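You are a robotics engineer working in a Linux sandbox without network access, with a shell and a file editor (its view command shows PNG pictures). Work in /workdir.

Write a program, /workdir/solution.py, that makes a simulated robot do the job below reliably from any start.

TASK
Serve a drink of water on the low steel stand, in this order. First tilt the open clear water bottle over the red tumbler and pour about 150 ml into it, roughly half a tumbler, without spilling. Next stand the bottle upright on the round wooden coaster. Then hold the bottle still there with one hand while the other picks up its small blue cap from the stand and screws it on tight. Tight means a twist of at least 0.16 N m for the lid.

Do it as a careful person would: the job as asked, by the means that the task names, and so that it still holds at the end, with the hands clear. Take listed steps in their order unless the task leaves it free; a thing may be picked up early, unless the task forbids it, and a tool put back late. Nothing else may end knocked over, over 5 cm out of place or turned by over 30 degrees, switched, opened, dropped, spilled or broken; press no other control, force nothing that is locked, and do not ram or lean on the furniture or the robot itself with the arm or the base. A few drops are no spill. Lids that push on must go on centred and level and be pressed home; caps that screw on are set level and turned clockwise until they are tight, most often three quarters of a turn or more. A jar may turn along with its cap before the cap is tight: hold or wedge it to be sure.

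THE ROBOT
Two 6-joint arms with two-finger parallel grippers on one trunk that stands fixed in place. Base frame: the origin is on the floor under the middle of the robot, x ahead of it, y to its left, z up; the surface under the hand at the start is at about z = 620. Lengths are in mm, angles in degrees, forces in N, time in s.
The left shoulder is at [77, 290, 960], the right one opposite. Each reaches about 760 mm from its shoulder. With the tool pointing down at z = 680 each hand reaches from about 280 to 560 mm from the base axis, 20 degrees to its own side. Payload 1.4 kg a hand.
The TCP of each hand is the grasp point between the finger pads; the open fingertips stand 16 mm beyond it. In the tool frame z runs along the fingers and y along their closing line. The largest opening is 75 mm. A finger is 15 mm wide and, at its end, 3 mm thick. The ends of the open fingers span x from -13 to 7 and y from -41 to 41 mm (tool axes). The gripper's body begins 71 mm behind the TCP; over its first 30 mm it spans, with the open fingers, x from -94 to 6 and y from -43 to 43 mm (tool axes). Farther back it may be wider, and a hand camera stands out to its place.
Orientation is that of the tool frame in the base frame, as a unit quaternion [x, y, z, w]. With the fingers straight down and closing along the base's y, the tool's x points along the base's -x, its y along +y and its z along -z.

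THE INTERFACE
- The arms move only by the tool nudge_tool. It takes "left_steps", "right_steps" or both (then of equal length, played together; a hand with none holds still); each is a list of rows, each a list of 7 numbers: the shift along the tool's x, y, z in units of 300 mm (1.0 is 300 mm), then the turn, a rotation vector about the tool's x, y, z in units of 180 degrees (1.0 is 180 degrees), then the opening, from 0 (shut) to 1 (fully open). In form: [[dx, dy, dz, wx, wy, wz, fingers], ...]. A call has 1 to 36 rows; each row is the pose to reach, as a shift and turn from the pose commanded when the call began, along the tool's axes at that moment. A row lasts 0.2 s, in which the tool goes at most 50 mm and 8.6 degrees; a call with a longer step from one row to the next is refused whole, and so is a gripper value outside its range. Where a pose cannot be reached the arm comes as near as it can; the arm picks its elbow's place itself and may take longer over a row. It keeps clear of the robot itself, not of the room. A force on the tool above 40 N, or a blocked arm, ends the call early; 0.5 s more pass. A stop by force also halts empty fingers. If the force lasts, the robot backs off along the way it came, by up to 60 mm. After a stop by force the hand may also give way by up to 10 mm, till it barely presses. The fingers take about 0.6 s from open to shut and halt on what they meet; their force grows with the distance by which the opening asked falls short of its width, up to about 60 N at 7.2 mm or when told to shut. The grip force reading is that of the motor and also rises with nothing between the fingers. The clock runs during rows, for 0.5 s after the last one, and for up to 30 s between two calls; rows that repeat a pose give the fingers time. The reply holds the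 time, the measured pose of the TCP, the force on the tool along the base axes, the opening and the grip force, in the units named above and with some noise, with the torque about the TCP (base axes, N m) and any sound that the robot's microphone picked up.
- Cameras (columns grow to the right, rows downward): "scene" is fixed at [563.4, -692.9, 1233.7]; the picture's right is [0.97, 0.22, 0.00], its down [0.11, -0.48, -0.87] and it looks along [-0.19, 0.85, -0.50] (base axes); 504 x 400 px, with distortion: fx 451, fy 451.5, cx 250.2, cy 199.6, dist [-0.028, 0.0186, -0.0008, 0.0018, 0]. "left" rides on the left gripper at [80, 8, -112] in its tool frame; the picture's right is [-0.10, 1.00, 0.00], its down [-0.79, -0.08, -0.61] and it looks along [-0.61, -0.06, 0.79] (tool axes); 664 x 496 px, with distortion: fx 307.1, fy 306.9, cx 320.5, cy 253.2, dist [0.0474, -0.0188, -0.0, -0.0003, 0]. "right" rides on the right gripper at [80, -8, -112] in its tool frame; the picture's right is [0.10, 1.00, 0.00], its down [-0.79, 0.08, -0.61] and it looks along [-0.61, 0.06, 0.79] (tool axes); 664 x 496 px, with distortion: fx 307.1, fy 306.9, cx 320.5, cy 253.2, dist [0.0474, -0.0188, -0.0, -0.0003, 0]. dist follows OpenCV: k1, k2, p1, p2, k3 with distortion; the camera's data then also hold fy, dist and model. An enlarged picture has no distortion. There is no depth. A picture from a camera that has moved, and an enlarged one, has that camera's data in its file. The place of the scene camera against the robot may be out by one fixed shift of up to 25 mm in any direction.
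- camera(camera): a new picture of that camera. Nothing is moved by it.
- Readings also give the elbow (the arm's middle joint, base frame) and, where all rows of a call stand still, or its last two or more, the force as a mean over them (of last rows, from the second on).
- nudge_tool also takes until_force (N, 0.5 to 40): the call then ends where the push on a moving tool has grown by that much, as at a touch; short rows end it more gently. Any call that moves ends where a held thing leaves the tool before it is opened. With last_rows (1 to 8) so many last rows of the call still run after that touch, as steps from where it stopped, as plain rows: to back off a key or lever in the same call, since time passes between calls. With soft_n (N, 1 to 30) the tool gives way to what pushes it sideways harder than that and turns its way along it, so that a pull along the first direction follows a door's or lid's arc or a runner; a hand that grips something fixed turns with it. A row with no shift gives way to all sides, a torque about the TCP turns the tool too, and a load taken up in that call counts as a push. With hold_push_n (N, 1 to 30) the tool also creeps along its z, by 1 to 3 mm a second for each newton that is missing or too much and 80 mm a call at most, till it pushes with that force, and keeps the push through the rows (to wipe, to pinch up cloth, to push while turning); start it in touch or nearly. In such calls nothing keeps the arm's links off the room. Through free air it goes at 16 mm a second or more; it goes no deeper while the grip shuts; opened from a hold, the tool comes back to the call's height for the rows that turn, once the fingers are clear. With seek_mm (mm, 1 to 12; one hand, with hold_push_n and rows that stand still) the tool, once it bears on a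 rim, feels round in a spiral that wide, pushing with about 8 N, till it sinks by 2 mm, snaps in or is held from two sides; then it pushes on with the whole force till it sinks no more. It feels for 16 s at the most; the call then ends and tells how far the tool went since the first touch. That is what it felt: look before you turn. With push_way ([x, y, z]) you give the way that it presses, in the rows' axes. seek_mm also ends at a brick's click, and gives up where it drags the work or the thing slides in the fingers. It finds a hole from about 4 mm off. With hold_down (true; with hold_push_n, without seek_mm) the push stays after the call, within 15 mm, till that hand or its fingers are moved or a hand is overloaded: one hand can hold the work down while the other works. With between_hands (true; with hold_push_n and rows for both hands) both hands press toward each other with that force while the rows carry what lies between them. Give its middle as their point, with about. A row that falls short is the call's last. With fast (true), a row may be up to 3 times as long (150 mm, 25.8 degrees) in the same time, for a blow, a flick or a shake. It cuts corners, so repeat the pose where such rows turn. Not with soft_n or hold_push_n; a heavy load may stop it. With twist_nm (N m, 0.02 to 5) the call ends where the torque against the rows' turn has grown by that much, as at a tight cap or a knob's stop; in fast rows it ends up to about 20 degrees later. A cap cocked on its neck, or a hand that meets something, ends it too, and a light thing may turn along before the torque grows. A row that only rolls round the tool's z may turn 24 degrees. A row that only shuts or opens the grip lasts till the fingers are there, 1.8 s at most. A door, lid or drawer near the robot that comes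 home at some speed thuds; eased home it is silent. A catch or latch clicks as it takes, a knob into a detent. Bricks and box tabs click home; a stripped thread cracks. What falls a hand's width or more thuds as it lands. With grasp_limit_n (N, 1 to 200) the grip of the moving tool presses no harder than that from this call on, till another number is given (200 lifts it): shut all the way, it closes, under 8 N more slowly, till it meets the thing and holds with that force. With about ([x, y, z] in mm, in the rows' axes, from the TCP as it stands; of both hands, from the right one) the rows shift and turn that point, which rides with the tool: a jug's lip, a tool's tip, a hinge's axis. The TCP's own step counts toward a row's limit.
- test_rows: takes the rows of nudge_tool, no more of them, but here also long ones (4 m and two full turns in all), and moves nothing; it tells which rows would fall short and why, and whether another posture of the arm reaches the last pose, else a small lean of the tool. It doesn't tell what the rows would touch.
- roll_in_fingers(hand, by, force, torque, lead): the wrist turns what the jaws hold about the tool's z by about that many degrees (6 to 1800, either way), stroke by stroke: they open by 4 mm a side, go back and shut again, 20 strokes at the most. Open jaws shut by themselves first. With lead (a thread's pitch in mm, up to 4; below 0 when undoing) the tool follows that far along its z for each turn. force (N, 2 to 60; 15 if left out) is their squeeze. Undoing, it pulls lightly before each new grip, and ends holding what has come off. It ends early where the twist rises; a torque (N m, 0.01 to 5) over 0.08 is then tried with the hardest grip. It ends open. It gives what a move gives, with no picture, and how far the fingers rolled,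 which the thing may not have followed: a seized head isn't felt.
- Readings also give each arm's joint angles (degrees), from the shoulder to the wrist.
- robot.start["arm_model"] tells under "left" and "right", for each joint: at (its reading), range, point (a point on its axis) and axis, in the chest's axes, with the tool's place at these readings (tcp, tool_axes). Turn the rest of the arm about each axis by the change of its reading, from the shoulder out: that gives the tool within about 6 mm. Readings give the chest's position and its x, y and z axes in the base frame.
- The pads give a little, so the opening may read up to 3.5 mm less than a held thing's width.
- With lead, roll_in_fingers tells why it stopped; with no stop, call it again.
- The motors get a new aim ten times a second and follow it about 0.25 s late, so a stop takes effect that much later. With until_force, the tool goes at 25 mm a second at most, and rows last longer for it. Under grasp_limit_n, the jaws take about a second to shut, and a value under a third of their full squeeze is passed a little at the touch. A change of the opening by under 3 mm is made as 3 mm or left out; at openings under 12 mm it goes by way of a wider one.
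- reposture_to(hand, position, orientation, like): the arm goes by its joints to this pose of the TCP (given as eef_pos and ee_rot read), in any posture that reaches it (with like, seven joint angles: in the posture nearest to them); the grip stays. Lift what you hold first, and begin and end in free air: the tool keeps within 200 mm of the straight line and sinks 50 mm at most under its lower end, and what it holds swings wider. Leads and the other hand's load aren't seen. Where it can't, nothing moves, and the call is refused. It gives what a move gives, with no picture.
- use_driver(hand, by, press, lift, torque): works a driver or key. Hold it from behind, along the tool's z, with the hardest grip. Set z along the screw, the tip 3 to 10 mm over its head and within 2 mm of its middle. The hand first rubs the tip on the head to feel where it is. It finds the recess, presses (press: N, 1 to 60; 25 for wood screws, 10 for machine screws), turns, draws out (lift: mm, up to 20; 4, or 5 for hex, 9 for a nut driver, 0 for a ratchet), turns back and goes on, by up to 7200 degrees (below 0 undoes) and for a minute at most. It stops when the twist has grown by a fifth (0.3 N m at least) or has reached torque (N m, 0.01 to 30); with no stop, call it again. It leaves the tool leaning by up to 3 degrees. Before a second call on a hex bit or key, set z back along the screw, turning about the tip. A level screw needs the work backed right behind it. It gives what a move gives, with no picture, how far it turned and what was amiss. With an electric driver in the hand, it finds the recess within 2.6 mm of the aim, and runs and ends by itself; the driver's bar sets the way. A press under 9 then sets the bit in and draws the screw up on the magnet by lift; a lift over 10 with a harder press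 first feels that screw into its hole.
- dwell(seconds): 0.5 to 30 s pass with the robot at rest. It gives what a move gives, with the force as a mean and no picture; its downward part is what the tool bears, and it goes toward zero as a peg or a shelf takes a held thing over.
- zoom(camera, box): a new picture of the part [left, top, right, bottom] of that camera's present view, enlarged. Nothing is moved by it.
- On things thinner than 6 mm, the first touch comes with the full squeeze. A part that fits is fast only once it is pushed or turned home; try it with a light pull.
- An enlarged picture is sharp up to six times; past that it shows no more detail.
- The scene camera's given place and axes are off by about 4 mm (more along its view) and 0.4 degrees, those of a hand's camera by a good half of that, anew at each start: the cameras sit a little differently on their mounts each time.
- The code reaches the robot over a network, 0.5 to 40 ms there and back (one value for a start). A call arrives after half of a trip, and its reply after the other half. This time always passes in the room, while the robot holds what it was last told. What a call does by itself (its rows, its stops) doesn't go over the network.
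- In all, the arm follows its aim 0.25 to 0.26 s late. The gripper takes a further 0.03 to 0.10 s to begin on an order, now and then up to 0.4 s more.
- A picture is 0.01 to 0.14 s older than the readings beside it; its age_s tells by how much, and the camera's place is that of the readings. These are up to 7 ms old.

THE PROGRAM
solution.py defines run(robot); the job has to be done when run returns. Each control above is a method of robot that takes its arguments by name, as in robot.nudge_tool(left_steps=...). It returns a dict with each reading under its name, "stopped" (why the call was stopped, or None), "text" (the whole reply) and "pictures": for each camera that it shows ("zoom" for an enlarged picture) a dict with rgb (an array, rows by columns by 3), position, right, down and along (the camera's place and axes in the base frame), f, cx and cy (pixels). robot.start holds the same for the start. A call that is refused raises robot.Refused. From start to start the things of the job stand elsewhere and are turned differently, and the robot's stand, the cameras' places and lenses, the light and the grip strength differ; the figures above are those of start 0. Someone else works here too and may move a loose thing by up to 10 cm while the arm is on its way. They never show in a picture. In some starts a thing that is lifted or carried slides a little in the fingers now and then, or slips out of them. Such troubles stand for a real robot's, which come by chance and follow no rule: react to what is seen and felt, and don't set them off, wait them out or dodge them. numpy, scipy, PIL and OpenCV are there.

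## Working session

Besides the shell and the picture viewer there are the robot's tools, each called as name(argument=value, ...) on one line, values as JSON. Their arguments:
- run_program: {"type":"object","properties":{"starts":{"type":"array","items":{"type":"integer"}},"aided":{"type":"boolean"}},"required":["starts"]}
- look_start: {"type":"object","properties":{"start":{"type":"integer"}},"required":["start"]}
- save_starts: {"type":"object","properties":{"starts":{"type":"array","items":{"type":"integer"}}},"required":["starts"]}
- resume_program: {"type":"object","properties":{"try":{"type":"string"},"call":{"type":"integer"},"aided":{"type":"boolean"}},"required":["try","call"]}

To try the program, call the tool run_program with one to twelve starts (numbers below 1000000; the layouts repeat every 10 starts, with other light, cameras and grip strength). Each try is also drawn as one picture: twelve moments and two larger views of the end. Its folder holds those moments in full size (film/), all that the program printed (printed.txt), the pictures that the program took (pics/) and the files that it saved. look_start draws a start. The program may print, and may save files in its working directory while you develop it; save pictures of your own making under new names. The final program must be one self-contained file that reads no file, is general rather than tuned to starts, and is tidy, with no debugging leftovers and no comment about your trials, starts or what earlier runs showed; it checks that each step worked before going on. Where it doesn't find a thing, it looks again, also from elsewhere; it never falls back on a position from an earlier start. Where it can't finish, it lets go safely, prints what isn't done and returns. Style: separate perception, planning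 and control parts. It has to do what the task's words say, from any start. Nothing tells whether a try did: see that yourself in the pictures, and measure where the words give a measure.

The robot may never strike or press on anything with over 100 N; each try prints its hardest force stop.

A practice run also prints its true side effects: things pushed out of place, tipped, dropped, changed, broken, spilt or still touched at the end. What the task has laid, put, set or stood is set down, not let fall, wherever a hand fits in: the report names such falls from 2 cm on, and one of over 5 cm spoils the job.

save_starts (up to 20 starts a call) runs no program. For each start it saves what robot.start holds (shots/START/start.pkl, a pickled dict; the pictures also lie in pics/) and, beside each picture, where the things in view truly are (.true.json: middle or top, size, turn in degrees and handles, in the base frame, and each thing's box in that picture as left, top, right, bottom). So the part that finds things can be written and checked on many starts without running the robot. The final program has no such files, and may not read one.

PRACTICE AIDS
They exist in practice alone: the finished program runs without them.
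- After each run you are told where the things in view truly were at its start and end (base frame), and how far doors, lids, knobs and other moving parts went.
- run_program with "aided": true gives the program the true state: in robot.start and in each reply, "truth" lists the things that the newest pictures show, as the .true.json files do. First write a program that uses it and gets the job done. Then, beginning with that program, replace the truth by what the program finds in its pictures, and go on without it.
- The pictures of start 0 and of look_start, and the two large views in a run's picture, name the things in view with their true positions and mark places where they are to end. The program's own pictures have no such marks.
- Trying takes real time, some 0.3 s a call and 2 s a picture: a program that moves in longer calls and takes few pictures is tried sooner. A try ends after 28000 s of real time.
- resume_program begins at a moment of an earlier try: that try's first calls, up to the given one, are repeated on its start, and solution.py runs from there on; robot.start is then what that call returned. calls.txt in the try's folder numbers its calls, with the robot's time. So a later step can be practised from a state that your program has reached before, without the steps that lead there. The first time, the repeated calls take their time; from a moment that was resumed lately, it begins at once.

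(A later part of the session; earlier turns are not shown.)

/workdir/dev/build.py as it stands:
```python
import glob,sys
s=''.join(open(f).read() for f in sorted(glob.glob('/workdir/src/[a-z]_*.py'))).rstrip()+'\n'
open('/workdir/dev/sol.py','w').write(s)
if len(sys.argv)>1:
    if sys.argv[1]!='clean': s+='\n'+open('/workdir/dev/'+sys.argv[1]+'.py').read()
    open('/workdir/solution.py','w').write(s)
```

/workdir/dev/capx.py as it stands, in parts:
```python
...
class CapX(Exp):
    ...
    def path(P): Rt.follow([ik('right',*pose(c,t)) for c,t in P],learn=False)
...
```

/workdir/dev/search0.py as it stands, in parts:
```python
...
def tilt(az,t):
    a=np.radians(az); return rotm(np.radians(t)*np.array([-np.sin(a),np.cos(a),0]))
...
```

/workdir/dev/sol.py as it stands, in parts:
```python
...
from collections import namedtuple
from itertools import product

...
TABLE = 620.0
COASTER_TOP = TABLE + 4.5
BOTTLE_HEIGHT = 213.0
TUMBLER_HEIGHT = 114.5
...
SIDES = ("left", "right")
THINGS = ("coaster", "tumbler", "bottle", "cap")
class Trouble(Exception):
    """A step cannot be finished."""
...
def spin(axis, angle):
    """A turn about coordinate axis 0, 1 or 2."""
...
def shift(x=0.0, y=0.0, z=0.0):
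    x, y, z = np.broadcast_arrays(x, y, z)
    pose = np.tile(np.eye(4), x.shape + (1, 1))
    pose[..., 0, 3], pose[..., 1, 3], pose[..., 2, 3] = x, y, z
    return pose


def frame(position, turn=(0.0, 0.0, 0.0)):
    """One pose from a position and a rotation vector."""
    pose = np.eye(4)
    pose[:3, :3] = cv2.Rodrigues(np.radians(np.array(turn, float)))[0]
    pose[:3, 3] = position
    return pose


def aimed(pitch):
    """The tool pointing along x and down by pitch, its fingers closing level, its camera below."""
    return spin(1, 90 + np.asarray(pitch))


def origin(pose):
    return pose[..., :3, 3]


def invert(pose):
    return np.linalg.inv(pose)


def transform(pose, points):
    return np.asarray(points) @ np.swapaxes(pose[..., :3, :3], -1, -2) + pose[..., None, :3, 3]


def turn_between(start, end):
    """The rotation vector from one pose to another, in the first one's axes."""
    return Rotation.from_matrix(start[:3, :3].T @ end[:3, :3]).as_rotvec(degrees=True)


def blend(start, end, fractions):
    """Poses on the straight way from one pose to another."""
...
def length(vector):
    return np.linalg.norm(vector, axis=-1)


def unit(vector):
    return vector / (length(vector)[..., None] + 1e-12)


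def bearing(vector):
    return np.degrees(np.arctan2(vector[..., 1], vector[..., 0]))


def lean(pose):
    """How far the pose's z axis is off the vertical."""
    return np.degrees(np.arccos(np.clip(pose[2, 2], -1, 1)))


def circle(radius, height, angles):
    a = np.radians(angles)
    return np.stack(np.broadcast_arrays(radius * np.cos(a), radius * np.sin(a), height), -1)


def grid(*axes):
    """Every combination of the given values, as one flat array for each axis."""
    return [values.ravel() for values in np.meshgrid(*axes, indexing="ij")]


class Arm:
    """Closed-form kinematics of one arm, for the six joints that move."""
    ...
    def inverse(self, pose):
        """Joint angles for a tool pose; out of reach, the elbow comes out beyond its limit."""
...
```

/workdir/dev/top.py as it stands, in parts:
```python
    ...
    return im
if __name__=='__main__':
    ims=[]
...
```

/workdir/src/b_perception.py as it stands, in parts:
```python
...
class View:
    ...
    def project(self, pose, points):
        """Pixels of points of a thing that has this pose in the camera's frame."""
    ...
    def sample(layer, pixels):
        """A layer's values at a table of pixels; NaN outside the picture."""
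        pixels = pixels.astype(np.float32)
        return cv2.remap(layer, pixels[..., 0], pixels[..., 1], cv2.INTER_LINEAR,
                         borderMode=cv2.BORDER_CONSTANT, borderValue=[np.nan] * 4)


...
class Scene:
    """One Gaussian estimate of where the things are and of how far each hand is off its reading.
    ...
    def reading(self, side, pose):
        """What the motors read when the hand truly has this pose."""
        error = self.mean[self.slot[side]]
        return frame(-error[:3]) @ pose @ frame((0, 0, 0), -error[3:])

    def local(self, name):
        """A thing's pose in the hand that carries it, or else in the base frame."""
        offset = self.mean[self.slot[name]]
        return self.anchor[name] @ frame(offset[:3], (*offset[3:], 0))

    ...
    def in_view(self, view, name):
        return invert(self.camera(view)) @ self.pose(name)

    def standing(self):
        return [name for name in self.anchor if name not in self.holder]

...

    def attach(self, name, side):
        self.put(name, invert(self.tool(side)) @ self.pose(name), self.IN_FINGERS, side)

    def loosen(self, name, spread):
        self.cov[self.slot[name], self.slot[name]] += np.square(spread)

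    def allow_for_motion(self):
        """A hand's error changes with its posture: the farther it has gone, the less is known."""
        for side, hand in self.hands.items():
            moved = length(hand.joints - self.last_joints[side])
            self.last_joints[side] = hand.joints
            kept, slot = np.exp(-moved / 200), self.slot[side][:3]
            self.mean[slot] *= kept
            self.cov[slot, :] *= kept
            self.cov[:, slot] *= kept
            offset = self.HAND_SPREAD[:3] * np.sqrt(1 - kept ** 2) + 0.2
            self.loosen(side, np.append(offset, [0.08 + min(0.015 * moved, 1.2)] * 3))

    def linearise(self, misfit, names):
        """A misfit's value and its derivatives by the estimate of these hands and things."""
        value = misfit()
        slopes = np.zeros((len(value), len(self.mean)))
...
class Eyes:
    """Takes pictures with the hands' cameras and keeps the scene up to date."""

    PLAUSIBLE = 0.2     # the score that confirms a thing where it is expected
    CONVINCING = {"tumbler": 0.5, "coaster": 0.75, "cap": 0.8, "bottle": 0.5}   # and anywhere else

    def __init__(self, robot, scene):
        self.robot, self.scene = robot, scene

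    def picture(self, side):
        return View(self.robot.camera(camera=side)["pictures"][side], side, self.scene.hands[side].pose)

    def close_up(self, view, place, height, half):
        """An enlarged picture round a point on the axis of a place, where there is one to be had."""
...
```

```bash
cd /workdir/src; sed -i 's/"tumbler": 0.5, "coaster"/"tumbler": 0.6, "coaster"/' b_perception.py; cat > c_gauge.py <<'E'
class Gauge:
    """Reads the water in the tumbler through its wall, against a picture of it empty."""

    HEIGHTS = np.arange(6.0, 104.0, 0.25)
    SECTORS = 10

    def __init__(self, eyes, side):
        self.eyes, self.side = eyes, side
        self.view = eyes.picture(side)
        self.empty = self.wall()

    @staticmethod
    def inner_radius(height):
        return np.interp(height, (6.5, TUMBLER_HEIGHT), (26.5, 33.6))

    @classmethod
    def volume(cls, level):
        """Millilitres in the tumbler up to this height over the stand."""
        low, high = cls.inner_radius(6.5), cls.inner_radius(level)
        return np.pi / 3 * (level - 6.5) * (low * low + low * high + high * high) / 1000

    def wall(self):
        """The near wall unrolled: log brightness by height, sector, and red or green."""
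        scene = self.eyes.scene
        view = self.eyes.close_up(self.view, scene.pose("tumbler"), 57, 70) or self.eyes.picture(self.side)
        pose = scene.in_view(view, "tumbler")
        angles = bearing(origin(invert(pose))) + np.linspace(-62, 62, 14 * self.SECTORS)
        heights = self.HEIGHTS[:, None]
        wall = view.sample(view.image, view.project(pose, circle(self.inner_radius(heights), heights, angles)))
        wall = np.log(np.nan_to_num(wall[..., :2]) + 8).reshape(len(heights), self.SECTORS, -1, 2).mean(2)
        return wall - np.median(wall, axis=(0, 1))

    def read(self):
        """Whether any water shows, and the millilitres if its level is clear (else None)."""
        wall = self.wall()
        bottom = self.HEIGHTS < 26
        wet = np.abs(wall - self.empty)[bottom, :, 0].mean() > 0.03
        slopes = [np.gradient(cv2.GaussianBlur(w, (1, 0), 0, sigmaY=1.5), axis=0) for w in (wall, self.empty)]
        noise = np.median(np.abs(slopes[0]), axis=(0, 1)) + 1e-5
        now, before = (cv2.GaussianBlur(np.square(s / noise).sum(-1), (1, 0), 0, sigmaY=3) for s in slopes)
        line = np.sort(np.log((now + 6) / (before + 6)), axis=1)[:, 1:-2].mean(1)
        line[bottom] = 0
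        best = np.argmax(line)
        rival = line[np.abs(self.HEIGHTS - self.HEIGHTS[best]) > 4].max()
        clear = wet and line[best] > 0.5 and line[best] > rival + 0.2
        return wet, (self.volume(self.HEIGHTS[best]) if clear else None)


E
cat > d_planning.py <<'E'
# ======================================================================================
# Planning
# ======================================================================================

CARRY_HEIGHT = TABLE + 60       # of the bottle's foot, over the stand's raised rim
STROKE = 50.0                   # one turn of the wrist on the cap
AZIMUTHS = np.arange(-150.0, 151.0, 7.5)


def bottle_grip(pitch, height):
    """The tool round the bottle, in the bottle's frame (x is the way the hand comes)."""
    return shift(x=-3, z=height) @ aimed(pitch)


def cap_grip(pitch):
    """The tool round the cap with its fingertips on the stand, in the cap's frame."""
    return shift(x=-4, z=16) @ aimed(pitch)


def pouring(tumbler, direction, twist, tilt):
    """The bottle tilted toward direction, its lip coming over the tumbler's middle before any water can."""
    t = np.radians(tilt)
    lip = np.maximum(TABLE + TUMBLER_HEIGHT + 32, CARRY_HEIGHT - 2 + BOTTLE_HEIGHT * np.cos(t) + 20 * np.sin(t))
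    short = np.interp(tilt, (0, 40), (95, 0))
    return (shift(tumbler[0], tumbler[1], lip) @ spin(2, direction) @ shift(x=-short) @ spin(1, tilt)
            @ shift(x=-12, z=-BOTTLE_HEIGHT) @ spin(2, twist))


def kept_in_bottle(tilt):
    """The millilitres that stay below the lip at this tilt."""
    heights = np.arange(2.5, BOTTLE_HEIGHT)
    radii = np.interp(heights, (135, 190), (31.5, 11.0))
    surface = np.clip(((BOTTLE_HEIGHT - heights) / np.tan(np.radians(np.asarray(tilt)[..., None])) - 9) / radii, -1, 1)
    return (radii ** 2 * (np.pi - np.arccos(surface) + surface * np.sqrt(1 - surface ** 2))).sum(-1) / 1000


def tilt_that_keeps(millilitres):
    tilts = np.arange(100.0, 40.0, -0.5)
    return float(np.interp(millilitres, kept_in_bottle(tilts), tilts))


class Planner:
    """Chooses poses and routes by their slack: the room left to things, the stand and the arms' limits."""

    AMPLE = 30.0
    RIM = TABLE + 43
    # Spheres (x, y, z, radius) in the tool frame; a finger's y counts from its pad.
    FINGER = np.array([(-3, 3, 8, 8), (-8, 3, -15, 9), (-22, 2, -42, 12), (-55, 0, -58, 11)], float)
    GRIPPER = np.array([(x, y, z, 11) for x in (-85, -58, -30, -3) for y in (-34, 0, 34) for z in (-80, -96)]
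                       + [(-44, 0, -120, 36), (-44, 0, -150, 36), (10, 0, -130, 10), (45, 0, -122, 10),
                          (82, 0, -116, 19)], float)
    # Upright cylinders (radius, height) that cover each thing.
    BULK = {"coaster": [(48, 5)], "tumbler": [(36, TUMBLER_HEIGHT)], "cap": [(16, 13)],
            "bottle": [(32, 145), (25, 175), (17, BOTTLE_HEIGHT)]}
    SKIN = {"cap": circle(14, 2, np.arange(0, 360, 90)),
            "bottle": np.vstack([circle(r, z, np.arange(0, 360, 36)) for r, z in
                                 [(31, 2), (31, 45), (31, 90), (31, 135), (22, 165), (16, 195), (12, 211)]])}

    def __init__(self, scene):
        self.scene = scene

    def spheres(self, side, poses):
        """An arm at these true tool poses: sphere centres (fingers first), radii, and joint margins."""
        hand, carried = self.scene.hands[side], self.scene.carried(side)
        joints = hand.arm.inverse(self.scene.reading(side, poses))
        finger = self.FINGER + (0, hand.width / 2, 0, 0)
        parts = [finger, finger * (1, -1, 1, 1), self.GRIPPER]
        if carried:
            skin = transform(self.scene.local(carried), self.SKIN[carried])
            parts.append(np.column_stack([skin, np.full(len(skin), 2)]))
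        parts = np.vstack(parts)
        elbow, wrist, centre, _ = map(origin, hand.arm.links(joints))
        links = np.stack([elbow + k * (wrist - elbow) for k in np.linspace(0, 1, 5)] + [centre], -2)
        centres = np.concatenate([transform(poses, parts[:, :3]), links], -2)
        return centres, np.append(parts[:, 3], [42] * 5 + [38]), hand.arm.margin(joints)

    def occupied(self, side, poses=None):
        """The spheres of an arm where it is, or at all these poses, as rows of centre and radius."""
        centres, radii, _ = self.spheres(side, self.scene.tool(side)[None] if poses is None else poses)
        return np.column_stack([centres.reshape(-1, 3), np.tile(radii, len(centres))])

    @staticmethod
    def gap(points, spheres):
        """The distance from each point to the nearest of these spheres."""
        sizes = np.ceil(spheres[:, 3] / 14)
        gaps = [cKDTree(group[:, :3]).query(points, distance_upper_bound=170)[0] - group[:, 3].max()
                for group in (spheres[sizes == size] for size in np.unique(sizes))]
        return np.min(gaps, 0)

    def gap_to_thing(self, points, name):
        offset = points - self.scene.foot(name)
        out = length(offset[..., :2])
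        return np.min([np.maximum(out - r, offset[..., 2] - h) for r, h in self.BULK[name]], 0)

    def gap_to_furniture(self, points, radii):
        """The top is known to be free round the things only: a rim and a rack may stand beyond them."""
        x, y, z = np.moveaxis(points, -1, 0)
        feet = np.array([self.scene.foot(name) for name in self.scene.standing()] + [(445, 245, TABLE)])
        front, left = feet[:, 0].min() - 45, feet[:, 1].max() + 35
        within = np.minimum(x - front, left - y) + 10
        floor = 2 * (np.minimum(z - TABLE, np.maximum(z - self.RIM, within)) - radii)
        return np.minimum(floor, np.maximum(375 - x, left + 65 - y) - radii)

    def slack(self, side, poses, touching=(), other=None, apart=5.0):
        """The least room, in about mm, at each pose.

        The fingers may touch the things named. The other arm counts as the spheres given, or where it is.
        """
        centres, radii, margin = self.spheres(side, poses)
        fingers = np.arange(len(radii)) < 2 * len(self.FINGER)
        room = self.gap_to_furniture(centres, radii) + 1000 * (fingers & ("cap" in touching))
        for name in self.scene.standing():
            room = np.minimum(room, self.gap_to_thing(centres, name) - radii + 1000 * (fingers & (name in touching)))
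        if other is None:
            other = self.occupied(SIDES[1 - SIDES.index(side)])
        if len(other):
            room = np.minimum(room, self.gap(centres, other) - radii - apart)
        room = np.minimum(room, centres[..., 0] - radii - 110)
        return np.minimum(room.min(-1), 2.5 * (margin - 2))

    def choose(self, slack, dislike, what):
        best = np.argmax(np.minimum(slack, self.AMPLE) - dislike - 100 * (slack < 0))
        if slack[best] < 0:
            raise Trouble(f"there is no room to {what}")
        return best

    def route(self, side, goal):
        """Tool poses to pass in straight moves, ending at the goal."""
        start = self.scene.tool(side)
        wanted = np.minimum(self.AMPLE - 5, self.slack(side, np.array([start, goal])))
        middle = blend(start, goal, [0.5])[0]

        def judge(vias):
            stops = [start, *vias, goal]
            legs = [length(origin(b) - origin(a)) + 2 * length(turn_between(a, b)) for a, b in zip(stops, stops[1:])]
            poses = np.vstack([blend(a, b, np.linspace(0, 1, 2 + int(leg / 20)))
                               for a, b, leg in zip(stops, stops[1:], legs)])
            near_end = [length(origin(poses) - origin(end)) < 40 for end in (start, goal)]
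            needed = np.select(near_end, wanted, self.AMPLE - 5)
            slack = self.slack(side, poses)
            return sum(legs) + 40 * max(0, (needed - slack).max()), (slack - np.minimum(needed - 3, 0)).min(), vias

        options = [judge([])]
        if options[0][0] > length(origin(goal) - origin(start)) + 2 * length(turn_between(start, goal)) + 80:
            offsets = [(0, 0, 0), (0, 0, 70), (0, 0, 150), (0, 0, 250), (-70, 0, 50), (-60, 0, 160),
                       (-30, 90 * self.scene.hands[side].arm.sign, 90), (70, 0, 80)]
            options += [judge([shift(*a) @ start, shift(*b) @ goal]) for a, b in product(offsets, repeat=2)]
            options += [judge([shift(*offset) @ middle])
                        for offset in product((-140, -70, 0, 70, 140), (-120, 0, 120), (0, 80, 180))]
        _, spare, vias = min(options, key=lambda option: (option[1] < 0, option[0]))
        if spare < 0:
            raise Trouble(f"the {side} hand has no free way")
        return [*vias, goal]

    def approach(self, side, name, stages, what, dislike=0):
        """The azimuth from which a standing thing is best approached through these poses in its frame."""
        poses = shift(*self.scene.foot(name)) @ spin(2, AZIMUTHS[:, None]) @ stages
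        return AZIMUTHS[self.choose(self.slack(side, poses, [name]).min(-1), dislike, what)]

    def bottle_stages(self):
        """The left hand's poses on its way round the bottle, from the bottle's foot."""
        grip = bottle_grip(20, 107)
        stages = np.array([shift(x=-85, z=190) @ aimed(38), shift(x=-58, z=128) @ aimed(27), grip @ shift(z=-25), grip])
        foot = self.scene.foot("bottle")
        dislike = 0.03 * np.abs(AZIMUTHS - bearing(foot - self.scene.hands["left"].arm.base) + 30)
        return spin(2, self.approach("left", "bottle", stages, "grasp the bottle", dislike)) @ stages

    def pour(self):
        """The direction to pour in, the bottle's twist from it, and the tool poses that this sweeps."""
        directions, twists = grid(np.arange(-180.0, 180.0, 10), np.arange(-90.0, 91.0, 10))
        bottle = pouring(self.scene.foot("tumbler"), directions[:, None], twists[:, None],
                         np.array([0.0, 20, 40, 55, 68, 80, 92]))
        poses = bottle @ invert(self.scene.local("bottle"))
        slack = self.slack("left", poses, other=[]).min(-1)
        best = self.choose(slack, 0.03 * (np.abs(directions + 70) + np.abs(twists - 35)), "pour")
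        return directions[best], twists[best], poses[best]

    def viewpoint(self, name, heights, elevations, left_poses):
        """A pose from which the right camera sees these heights over a thing, past the left arm."""
        foot = self.scene.foot(name)
        azimuths, distances, slopes = grid(np.arange(-30.0, 131.0, 10), (280, 330, 390, 460), elevations)
        eyes = shift(*foot) @ shift(z=heights[0]) @ spin(2, azimuths) @ spin(1, slopes) @ shift(x=-distances)
        poses = eyes @ aimed(25) @ shift(x=-80, z=112)
        left = self.occupied("left", left_poses)
        slack = self.slack("right", poses, other=np.vstack([left, self.occupied("left")]), apart=35)
        targets = foot + circle(0, np.array(heights, float), 0)
        to_eye = unit(origin(eyes)[:, None] - targets)
        sight = targets[:, None] + to_eye[:, :, None] * np.arange(50, 280, 15)[:, None]
        clear = self.gap(sight, self.occupied("left", left_poses[-2:]))
        for other in set(self.scene.standing()) - {name}:
            clear = np.minimum(clear, self.gap_to_thing(sight, other))
        hidden = np.maximum(0, 20 - clear.min(-1)).sum(-1)
        dislike = hidden + 0.02 * distances + 0.3 * np.abs(slopes - elevations[0])
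        return poses[self.choose(slack, dislike, f"watch the {name}")]

    def standing_on(self, place):
        """The azimuth at which the left hand sets the bottle down here, and its grip for holding it."""
        grips = np.array([bottle_grip(pitch, height) for pitch, height in [(12, 116), (16, 110), (20, 107)]])
        bottle = shift(*place) @ spin(2, AZIMUTHS)
        arriving = shift(z=np.array([12, CARRY_HEIGHT - place[2]])) @ invert(self.scene.local("bottle"))
        slack = self.slack("left", bottle[:, None] @ arriving[1:], other=[]).min(-1)
        holding = bottle[:, None, None] @ (shift(x=[0, -70]) @ grips[:, None])
        with self.scene.without("bottle"):
            slack = np.minimum(slack[:, None], self.slack("left", holding, other=[]).min(-1))
        dislike = 0.08 * np.abs(AZIMUTHS[:, None] + 75) + (0, 3, 9)
        i, j = np.unravel_index(self.choose(slack.ravel(), dislike.ravel(), "set the bottle down"), slack.shape)
        return AZIMUTHS[i], grips[j]

    def screwing(self, grip):
        """The slack of a stroke on the bottle's neck with this grip on the cap, for each azimuth it begins at."""
        cap = spin(2, AZIMUTHS[:, None] - (0, 0, STROKE / 2, STROKE)) @ shift(z=BOTTLE_HEIGHT + np.array([25, -8, -8, -8]))
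        with self.scene.without("cap"):
            return self.slack("right", shift(*self.scene.foot("bottle")) @ cap @ grip, ["bottle"]).min(-1)

    def cap_stages(self):
        """The right hand's poses on its way down to the cap, at a pitch that also suits the screwing."""
        pitches = np.array([50.0, 55, 45, 60, 41, 37])
        stages = np.array([[shift(x=-50, z=110) @ aimed(pitch + 12), shift(z=32) @ cap_grip(pitch),
                            shift(z=12) @ cap_grip(pitch), cap_grip(pitch)] for pitch in pitches])
        poses = shift(*self.scene.foot("cap")) @ spin(2, AZIMUTHS[:, None, None]) @ stages
        slack = np.minimum(self.slack("right", poses, ["cap"]).min(-1),
                           [self.screwing(cap_grip(pitch)).max() + 5 for pitch in pitches])
        radial = bearing(self.scene.foot("cap") - self.scene.hands["right"].arm.base)
        dislike = 0.03 * np.abs(AZIMUTHS[:, None] - radial) + 0.5 * np.abs(pitches - 50)
        i, j = np.unravel_index(self.choose(slack.ravel(), dislike.ravel(), "pick up the cap"), slack.shape)
        return spin(2, AZIMUTHS[i]) @ stages[j]

    def stroke_start(self):
        facing = bearing(self.scene.tool("left")[:3, 2]) + 140 + STROKE / 2
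        slack = self.screwing(invert(self.scene.local("cap")))
        return AZIMUTHS[self.choose(slack, 0.05 * np.abs(AZIMUTHS - facing), "screw the cap on")]


E
python3 - <<'E'
s=open('/workdir/src/b_perception.py').read()
s=s.replace('''    def attach(self, name, side):
        self.put(name, invert(self.tool(side)) @ self.pose(name), self.IN_FINGERS, side)
''','''    def attach(self, name, side):
        """From now on the thing rides in this hand, its x axis the way the hand came."""
        tool = self.tool(side)
        upright = shift(*self.foot(name)) @ spin(2, bearing(tool[:3, 2]))
        self.put(name, invert(tool) @ upright, self.IN_FINGERS, side)

    def stand(self, name, height, doubt):
        """From now on the thing stands at this height, within about doubt mm of where it is."""
        self.put(name, shift(*self.foot(name)[:2], height), (doubt, doubt, *self.STANDING[2:]))

    @contextmanager
    def without(self, name):
        """For planning what comes after this thing has been taken or put away."""
        anchor, holder = self.anchor, self.holder
        self.anchor, self.holder = ({key: value for key, value in table.items() if key != name}
                                    for table in (anchor, holder))
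        try:
            yield
        finally:
            self.anchor, self.holder = anchor, holder
''')
open('/workdir/src/b_perception.py','w').write(s)
s=open('/workdir/src/a_base.py').read()
s=s.replace("from itertools","from contextlib import contextmanager\nfrom itertools")
open('/workdir/src/a_base.py','w').write(s)
E
cd /workdir; cat > dev/t_plan.py <<'E'
import sys,time; sys.path.insert(0,'/workdir/dev')
from sol import *
np.set_printoptions(precision=0,suppress=True,linewidth=200)
LAY=[[(407,92),(622,100),(440,-56),(500,-220)],[(665,140),(604,41),(453,-114),(564,-120)],[(607,301),(671,116),(502,140),(550,-85)],[(516,154),(701,43),(422,-67),(609,-120)],[(623,301),(610,56),(531,-70),(594,-170)],[(489,311),(747,146),(490,110),(600,-4)],[(681,161),(656,59),(557,-75),(690,-195)],[(554,206),(731,185),(606,47),(550,-82)],[(393,237),(430,133),(383,-23),(443,-170)],[(564,117),(650,216),(442,-10),(550,-105)]]
class H:
    def __init__(s,side,pose): s.arm=Arm(side); s.width=75; s.set(pose)
    def set(s,pose): s.pose=pose; s.joints=s.arm.inverse(pose)
def trial(lay,rng=None,verbose=True):
    hands={'left':H('left',shift(380,230,960)@spin(2,-25)@aimed(65)),'right':H('right',shift(380,-200,960)@spin(2,35)@aimed(65))}
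    sc=Scene(hands); pl=Planner(sc); log=[]
    if rng:
        for h in SIDES: sc.mean[sc.slot[h]]=rng.normal(0,[4,4,4,2.3,2.3,2.3])
    for n,p in zip(('bottle','tumbler','coaster','cap'),lay): sc.put(n,shift(*p,TABLE))
    ch=pl.choose
    def choose(slack,dislike,what):
        b=ch(slack,dislike,what); log.append('%s %.0f'%(what.split()[0][:5],slack[b])); return b
    pl.choose=choose
    def put(side,T): hands[side].set(sc.reading(side,T))
    def go(side,T):
        st=[sc.tool(side)]+pl.route(side,T); m=min(pl.slack(side,blend(a,b,np.linspace(0,1,20))).min() for a,b in zip(st,st[1:]))
        log.append('<%d:%.0f>'%(len(st)-2,m)); put(side,T)
    az=lambda T:'%.0f'%bearing(T[:3,2])
    try:
        st=shift(*sc.foot('bottle'))@pl.bottle_stages(); log.append('@'+az(st[-1])); go('left',st[0]); put('left',st[-1]); hands['left'].width=60; sc.attach('bottle','left'); put('left',shift(z=60)@st[-1])
        d,t,sw=pl.pour(); log.append('@%.0f/%.0f'%(d,t)); v=pl.viewpoint('tumbler',(60,30,170),(18,13,24),sw[:-1]); log.append('@'+az(v)); go('right',v); go('left',sw[0])
        C=np.r_[sc.foot('coaster')[:2],COASTER_TOP]; a,grip=pl.standing_on(C); log.append('@%.0f/%.0f'%(a,lean(grip)-90))
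        P=shift(*C)@spin(2,a)@shift(z=np.array([55,20,5]))@invert(sc.local('bottle')); v=pl.viewpoint('coaster',(20,80),(28,20,38),P); log.append('@'+az(v)); go('right',v); go('left',P[0]); put('left',shift(z=-5)@P[-1])
        sc.stand('bottle',COASTER_TOP,3); put('left',shift(*C)@spin(2,a)@grip); hands['right'].width=52
        st=shift(*sc.foot('cap'))@pl.cap_stages(); log.append('@'+az(st[-1])+'/%.0f'%(lean(st[-1])-90)); go('right',st[0]); put('right',st[-1]); hands['right'].width=31; sc.attach('cap','right'); put('right',shift(z=45)@st[-1])
        a=pl.stroke_start(); log.append('@%.0f'%a); go('right',shift(*C)@spin(2,a)@shift(z=238)@invert(sc.local('cap')))
    except Trouble as e: log.append('FAIL '+str(e))
    return ' '.join(log)
if __name__=='__main__':
    for i,l in enumerate(LAY):
        t=time.time(); print(i,trial(l),'%.0fs'%(time.time()-t))
E
python3 dev/build.py; python3 dev/t_plan.py
```

```text
0 grasp 15 @-75 FAIL the left hand has no free way 0s
1 grasp 21 @-38 FAIL the left hand has no free way 0s
2 grasp 21 @0 FAIL the left hand has no free way 0s
3 grasp 21 @-38 FAIL the left hand has no free way 0s
4 grasp 21 @0 FAIL the left hand has no free way 0s
5 grasp 21 @68 FAIL the left hand has no free way 0s
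6 grasp 21 @-30 FAIL the left hand has no free way 0s
7 grasp 21 @-23 FAIL the left hand has no free way 0s
8 grasp 5 @52 FAIL the left hand has no free way 0s
9 grasp 21 @-52 FAIL the left hand has no free way 0s
```

```bash
cd /workdir; cat > /tmp/t6.py <<'E'
import sys; sys.path.insert(0,'/workdir/dev')
from t_plan import *
hands={'left':H('left',shift(380,230,960)@spin(2,-25)@aimed(65)),'right':H('right',shift(380,-200,960)@spin(2,35)@aimed(65))}
sc=Scene(hands); pl=Planner(sc)
for n,p in zip(('bottle','tumbler','coaster','cap'),LAY[1]): sc.put(n,shift(*p,TABLE))
st=shift(*sc.foot('bottle'))@pl.bottle_stages(); print(pl.slack('left',st,['bottle']),pl.slack('left',st))
P=blend(sc.tool('left'),st[0],np.linspace(0,1,10)); print(pl.slack('left',P)); print(hands['left'].arm.inverse(P))
E
python3 /tmp/t6.py; grep -n "route\|spare" dev/sol.py
```

```text
[28. 31. 35. 21.] [28. 24.  4.  1.]
[-76. -59. -41. -22.  -1.  21.  33.  33.  33.  28.]
[[ 11.  -1. 111.  46.  84. -13.]
 [ 10.   3. 112.  39.  82. -14.]
 [ 10.   7. 112.  32.  80. -16.]
 [  9.  11. 112.  25.  78. -17.]
 [  8.  16. 111.  18.  76. -18.]
 [  8.  21. 110.  12.  74. -19.]
 [  7.  26. 108.   6.  72. -19.]
 [  7.  32. 105.   1.  70. -20.]
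 [  6.  38. 102.  -4.  68. -21.]
 [  6.  44.  97.  -9.  65. -21.]]
239:    def shows(self, pose, part, spare=0):
242:        return transform(pose, middle)[0, 2] > 50 and np.all((pixel > -spare) & (pixel < self.size + spare))
705:    """Chooses poses and routes by their slack: the room left to things, the stand and the arms' limits."""
789:    def route(self, side, goal):
812:        _, spare, vias = min(options, key=lambda option: (option[1] < 0, option[0]))
813:        if spare < 0:
```

```bash
cd /workdir; python3 - <<'E'
s=open('/workdir/src/d_planning.py').read()
s=s.replace('''        room = np.minimum(room, centres[..., 0] - radii - 110)
        return np.minimum(room.min(-1), 2.5 * (margin - 2))''','''        off_trunk = (centres[..., :-6, 0] - radii[:-6]).min(-1) - 130
        return np.minimum(room.min(-1), np.minimum(off_trunk, 2.5 * (margin - 2)))''')
open('/workdir/src/d_planning.py','w').write(s)
E
python3 dev/build.py; python3 dev/t_plan.py
```

```text
0 grasp 15 @-68 <0:36> pour 12 @-70/50 watch 35 @80 <0:64> <0:34> set 45 @-90/12 watch 38 @70 <0:64> <1:31> pick 28 @60/50 <0:69> screw 28 @112 <1:25> 1s
1 grasp 21 @-38 <0:28> pour 12 @-70/50 watch 35 @80 <0:84> <0:31> set 35 @-82/12 watch 38 @80 <0:77> <1:29> pick 17 @90/50 <0:27> screw 27 @112 <1:18> 1s
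2 grasp 21 @0 <0:47> pour 12 @-70/50 watch 36 @60 <0:99> <1:-1> set 24 @8/20 watch 36 @100 <0:77> <0:24> pick 7 @23/50 <0:66> screw 2 @75 <1:18> 1s
3 grasp 21 @-38 <0:28> pour 12 @-100/50 watch 35 @50 <0:84> <0:23> set 47 @-90/12 watch 38 @70 <0:77> <1:23> pick 28 @15/50 <0:32> screw 28 @112 <1:25> 1s
4 grasp 21 @0 <0:47> pour 12 @-70/50 watch 35 @80 <0:84> <1:-1> set 40 @-68/12 watch 38 @60 <0:69> <2:25> pick 18 @15/50 <0:35> screw 21 @98 <2:25> 1s
5 grasp 21 @68 <0:47> pour 12 @60/-60 watch 25 @40 <0:99> <0:2> set 24 @-52/20 watch 36 @40 <0:48> <0:39> pick 2 @30/50 <0:33> screw 6 @90 <1:25> 1s
6 grasp 21 @-30 <0:28> pour 12 @-80/50 watch 35 @70 <0:84> <0:35> set 50 @-75/12 watch 38 @50 <0:77> <2:25> pick 18 @7/50 <0:39> screw 21 @90 <1:25> 1s
7 grasp 21 @-23 <0:21> pour 12 @60/-50 watch 7 @40 <0:99> <0:30> set 37 @-60/12 watch 39 @30 <0:37> <0:39> pick 15 @22/45 <0:84> screw 20 @52 <2:25> 1s
8 grasp 15 @30 <0:27> pour 12 @-60/10 watch 35 @50 <0:65> <1:19> set 12 @-82/12 watch 38 @80 <0:69> <1:12> pick 28 @60/50 <0:69> screw 28 @120 <2:25> 1s
9 grasp 21 @-52 <0:24> pour 13 @70/-20 watch 8 @20 <0:72> <1:31> set 33 @-90/12 watch 38 @70 <0:38> <0:40> pick 28 @30/50 <0:46> screw 28 @112 <1:25> 1s
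```

```bash
cd /workdir; python3 - <<'E'
s=open('/workdir/src/d_planning.py').read()
def rep(a,b):
    global s
    assert s.count(a)==1,(s.count(a),a); s=s.replace(a,b)
def between(a,b,new):
    global s
    i=s.index(a); j=s.index(b,i); s=s[:i]+new+s[j:]
rep('''        self.scene = scene

''','''        self.scene = scene
        self.places = [(445, 245, TABLE)]

    def note_places(self):
        """Wherever a thing has stood, the stand's top is free."""
        self.places += [self.scene.foot(name) for name in self.scene.standing()]

''')
between('    def gap_to_furniture','    def route','''    def gaps_to_furniture(self, points):
        """To the top, to a raised rim that may lie anywhere beyond the things, and to a rack on the left."""
        x, y, z = np.moveaxis(points, -1, 0)
        front, left = np.min(self.places, 0)[0] - 55, np.max(self.places, 0)[1] + 45
        return z - TABLE, np.maximum(z - self.RIM, np.minimum(x - front, left - y)), np.maximum(375 - x, left + 55 - y)

    def slack(self, side, poses, touching=(), other=None, apart=5.0):
        """The room at each pose, in about mm, on each of several counts (last axis).

        The fingers may touch the things named. The other arm counts as the spheres given, or where it is.
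        """
        centres, radii, margin = self.spheres(side, poses)
        fingers = 1000 * (np.arange(len(radii)) < 2 * len(self.FINGER))
        top, rim, rack = (gap - radii for gap in self.gaps_to_furniture(centres))
        if other is None:
            other = self.occupied(SIDES[1 - SIDES.index(side)])
        free = np.full_like(top, np.inf)
        counts = [2 * top + fingers * ("cap" in touching), 2 * rim, rack,
                  self.gap(centres, other) - radii - apart if len(other) else free]
        counts += [self.gap_to_thing(centres, name) - radii + fingers * (name in touching)
                   if name in self.scene.standing() else free for name in THINGS]
        off_trunk = (centres[..., 0] - radii)[..., :-self.LINKS] - 130
        return np.stack([count.min(-1) for count in counts + [off_trunk]] + [2.5 * (margin - 2)], -1)

    def tightness(self, slack):
        """How far the room falls short of ample, on all counts together."""
        return length(np.maximum(self.AMPLE - slack, 0)) + 100 * (slack.min(-1) < 0)

    def choose(self, slack, dislike, what):
        """The index of the best option."""
        cost = self.tightness(slack) + dislike
        best = np.unravel_index(np.argmin(cost), cost.shape)
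        if slack[best].min() < 0:
            raise Trouble(f"there is no room to {what}")
        return best

''')
rep('''    RIM = TABLE + 43
''','''    RIM = TABLE + 43
    LINKS = 6
''')
rep("for k in np.linspace(0, 1, 5)] + [centre], -2)","for k in np.linspace(0, 1, self.LINKS - 1)] + [centre], -2)")
rep("np.append(parts[:, 3], [42] * 5 + [38])","np.append(parts[:, 3], [40] * self.LINKS)")
between('    def route','    def bottle_stages','''    def route(self, side, goal):
        """Tool poses to pass in straight moves, ending at the goal."""
        start = self.scene.tool(side)
        at_ends = self.slack(side, np.array([start, goal]))

        def judge(vias):
            stops = [start, *vias, goal]
            legs = [length(origin(b) - origin(a)) + 2 * length(turn_between(a, b)) for a, b in zip(stops, stops[1:])]
            poses = np.vstack([blend(a, b, np.linspace(0, 1, 2 + int(leg / 20)))
                               for a, b, leg in zip(stops, stops[1:], legs)])
            slack = self.slack(side, poses)
            for end, slack_there in zip((start, goal), at_ends):
                near = length(origin(poses) - origin(end)) < 50
                slack[near] += np.maximum(10 - slack_there, 0)
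            slack = slack.min(0)
            return self.tightness(slack), sum(legs), slack.min(), vias

        options = [judge([])]
        if options[0][0] > self.tightness(np.maximum(at_ends.min(0), 10)) + 2:
            offsets = [(0, 0, 0), (0, 0, 70), (0, 0, 150), (0, 0, 250), (-70, 0, 50), (-60, 0, 160),
                       (-30, 90 * self.scene.hands[side].arm.sign, 90), (70, 0, 80)]
            options += [judge([shift(*a) @ start, shift(*b) @ goal]) for a, b in product(offsets, repeat=2)]
            options += [judge([shift(*offset) @ blend(start, goal, [0.5])[0]])
                        for offset in product((-140, -70, 0, 70, 140), (-120, -60, 0, 60, 120), (0, 80, 180))]
        _, _, least, vias = min(options, key=lambda option: 30 * option[0] + option[1])
        if least < 0:
            raise Trouble(f"the {side} hand has no free way")
        return [*vias, goal]

''')
between('''        foot = self.scene.foot("bottle")
        dislike''','    def pour','''        foot = self.scene.foot("bottle")
        slack = self.slack("left", shift(*foot) @ spin(2, AZIMUTHS[:, None]) @ stages, ["bottle"]).min(-2)
        radial = bearing(foot - self.scene.hands["left"].arm.base)
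        best = self.choose(slack, 0.03 * np.abs(AZIMUTHS - radial + 30), "grasp the bottle")
        return spin(2, AZIMUTHS[best]) @ stages

''')
rep('''slack = self.slack("left", poses, other=[]).min(-1)''','''slack = self.slack("left", poses, other=[]).min(-2)''')
between('    def standing_on','    def screwing','''    def standing_on(self, place):
        """The azimuth at which the left hand sets the bottle down here, and its grip for holding it."""
        grips = np.array([bottle_grip(pitch, height) for pitch, height in [(12, 116), (16, 110), (20, 107)]])
        bottle = shift(*place) @ spin(2, AZIMUTHS)
        arriving = self.slack("left", shift(z=CARRY_HEIGHT - place[2]) @ bottle @ invert(self.scene.local("bottle")), other=[])
        with self.scene.without("bottle"):
            holding = self.slack("left", bottle[:, None, None] @ (shift(x=[0, -70]) @ grips[:, None]), other=[])
        slack = np.minimum(arriving[:, None], holding.min(-2))
        i, j = self.choose(slack, 0.08 * np.abs(AZIMUTHS[:, None] + 75) + (0, 3, 9), "set the bottle down")
        return AZIMUTHS[i], grips[j]

''')
rep('''@ cap @ grip, ["bottle"]).min(-1)''','''@ cap @ grip, ["bottle"]).min(-2)''')
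between('''        slack = np.minimum(self.slack("right", poses, ["cap"])''','''        return spin(2, AZIMUTHS[i]) @ stages[j]''','''        slack = self.slack("right", poses, ["cap"]).min(-2)
        on_neck = np.array([self.tightness(self.screwing(cap_grip(pitch))).min() for pitch in pitches])
        radial = bearing(self.scene.foot("cap") - self.scene.hands["right"].arm.base)
        dislike = on_neck + 0.03 * np.abs(AZIMUTHS[:, None] - radial) + 0.5 * np.abs(pitches - 50)
        i, j = self.choose(slack, dislike, "pick up the cap")
''')
open('/workdir/src/d_planning.py','w').write(s)
s=open('/workdir/dev/t_plan.py').read()
s=s.replace("log.append('%s %.0f'%(what.split()[0][:5],slack[b]))","log.append('| %s %s'%(what.split()[0][:5],','.join('%s%.0f'%(g,x) for g,x in zip(G,slack[b]) if x<22)))")
s=s.replace("class H:","G='top rim rack arm coa tum bot cap trunk jt'.split()\nclass H:").replace("    ch=pl.choose","    pl.note_places(); ch=pl.choose")
open('/workdir/dev/t_plan.py','w').write(s)
E
python3 dev/build.py; python3 dev/t_plan.py
```

```text
0 | grasp rim15,bot21 @-68 <0:36> | pour tum12 @-70/50 | watch  @80 <0:64> <0:36> | set  @-82/12 | watch  @80 <0:64> <1:30> | pick  @37/50 <0:69> | screw  @120 <1:25> 1s
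1 | grasp bot21 @-38 <0:30> | pour tum12 @-70/50 | watch  @80 <0:84> <0:31> | set  @-82/12 | watch  @80 <0:77> <1:39> | pick arm17 @90/50 <1:43> | screw  @112 <1:15> 1s
2 | grasp bot21 @0 <0:47> | pour tum12 @-70/50 | watch  @60 <0:99> <0:34> | set  @-60/20 | watch  @30 <0:77> <0:36> | pick  @30/50 <0:63> | screw arm5 @68 <1:24> 1s
3 | grasp bot21 @-38 <0:30> | pour tum12 @-90/60 | watch  @60 <0:84> <0:39> | set  @-90/12 | watch  @70 <0:77> <1:32> | pick  @15/50 <0:32> | screw  @112 <1:25> 1s
4 | grasp bot21 @0 <0:47> | pour tum12 @-70/50 | watch  @80 <0:84> <0:34> | set  @-68/12 | watch  @60 <0:69> <1:36> | pick  @15/50 <0:35> | screw arm21 @98 <2:25> 1s
5 | grasp bot21 @68 <0:47> | pour tum12 @-90/60 | watch  @40 <0:99> <0:34> | set  @-75/12 | watch  @50 <0:77> <1:32> | pick  @30/50 <0:45> | screw arm21 @90 <1:25> 1s
6 | grasp tum21,bot21 @-30 <0:30> | pour tum12 @-80/50 | watch  @70 <0:84> <0:35> | set  @-75/12 | watch  @50 <0:77> <1:33> | pick  @7/50 <0:39> | screw arm21 @90 <1:25> 1s
7 | grasp bot21 @23 <0:47> | pour tum12 @60/-50 | watch arm9 @40 <0:96> <0:35> | set  @-68/12 | watch  @60 <0:39> <0:39> | pick  @30/45 <0:69> | screw arm20 @52 <2:25> 1s
8 | grasp rim15,bot21 @30 <2:47> | pour tum12 @-40/60 | watch  @110 <0:70> <0:26> | set  @-15/20 | watch  @110 <0:33> <2:24> | pick  @53/60 <0:33> | screw arm13 @30 <1:25> 1s
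9 | grasp bot21 @-45 <0:40> | pour tum13 @70/-20 | watch arm10 @20 <0:57> <1:31> | set  @-90/12 | watch  @70 <0:40> <0:40> | pick  @30/50 <0:46> | screw  @112 <1:25> 1s
```

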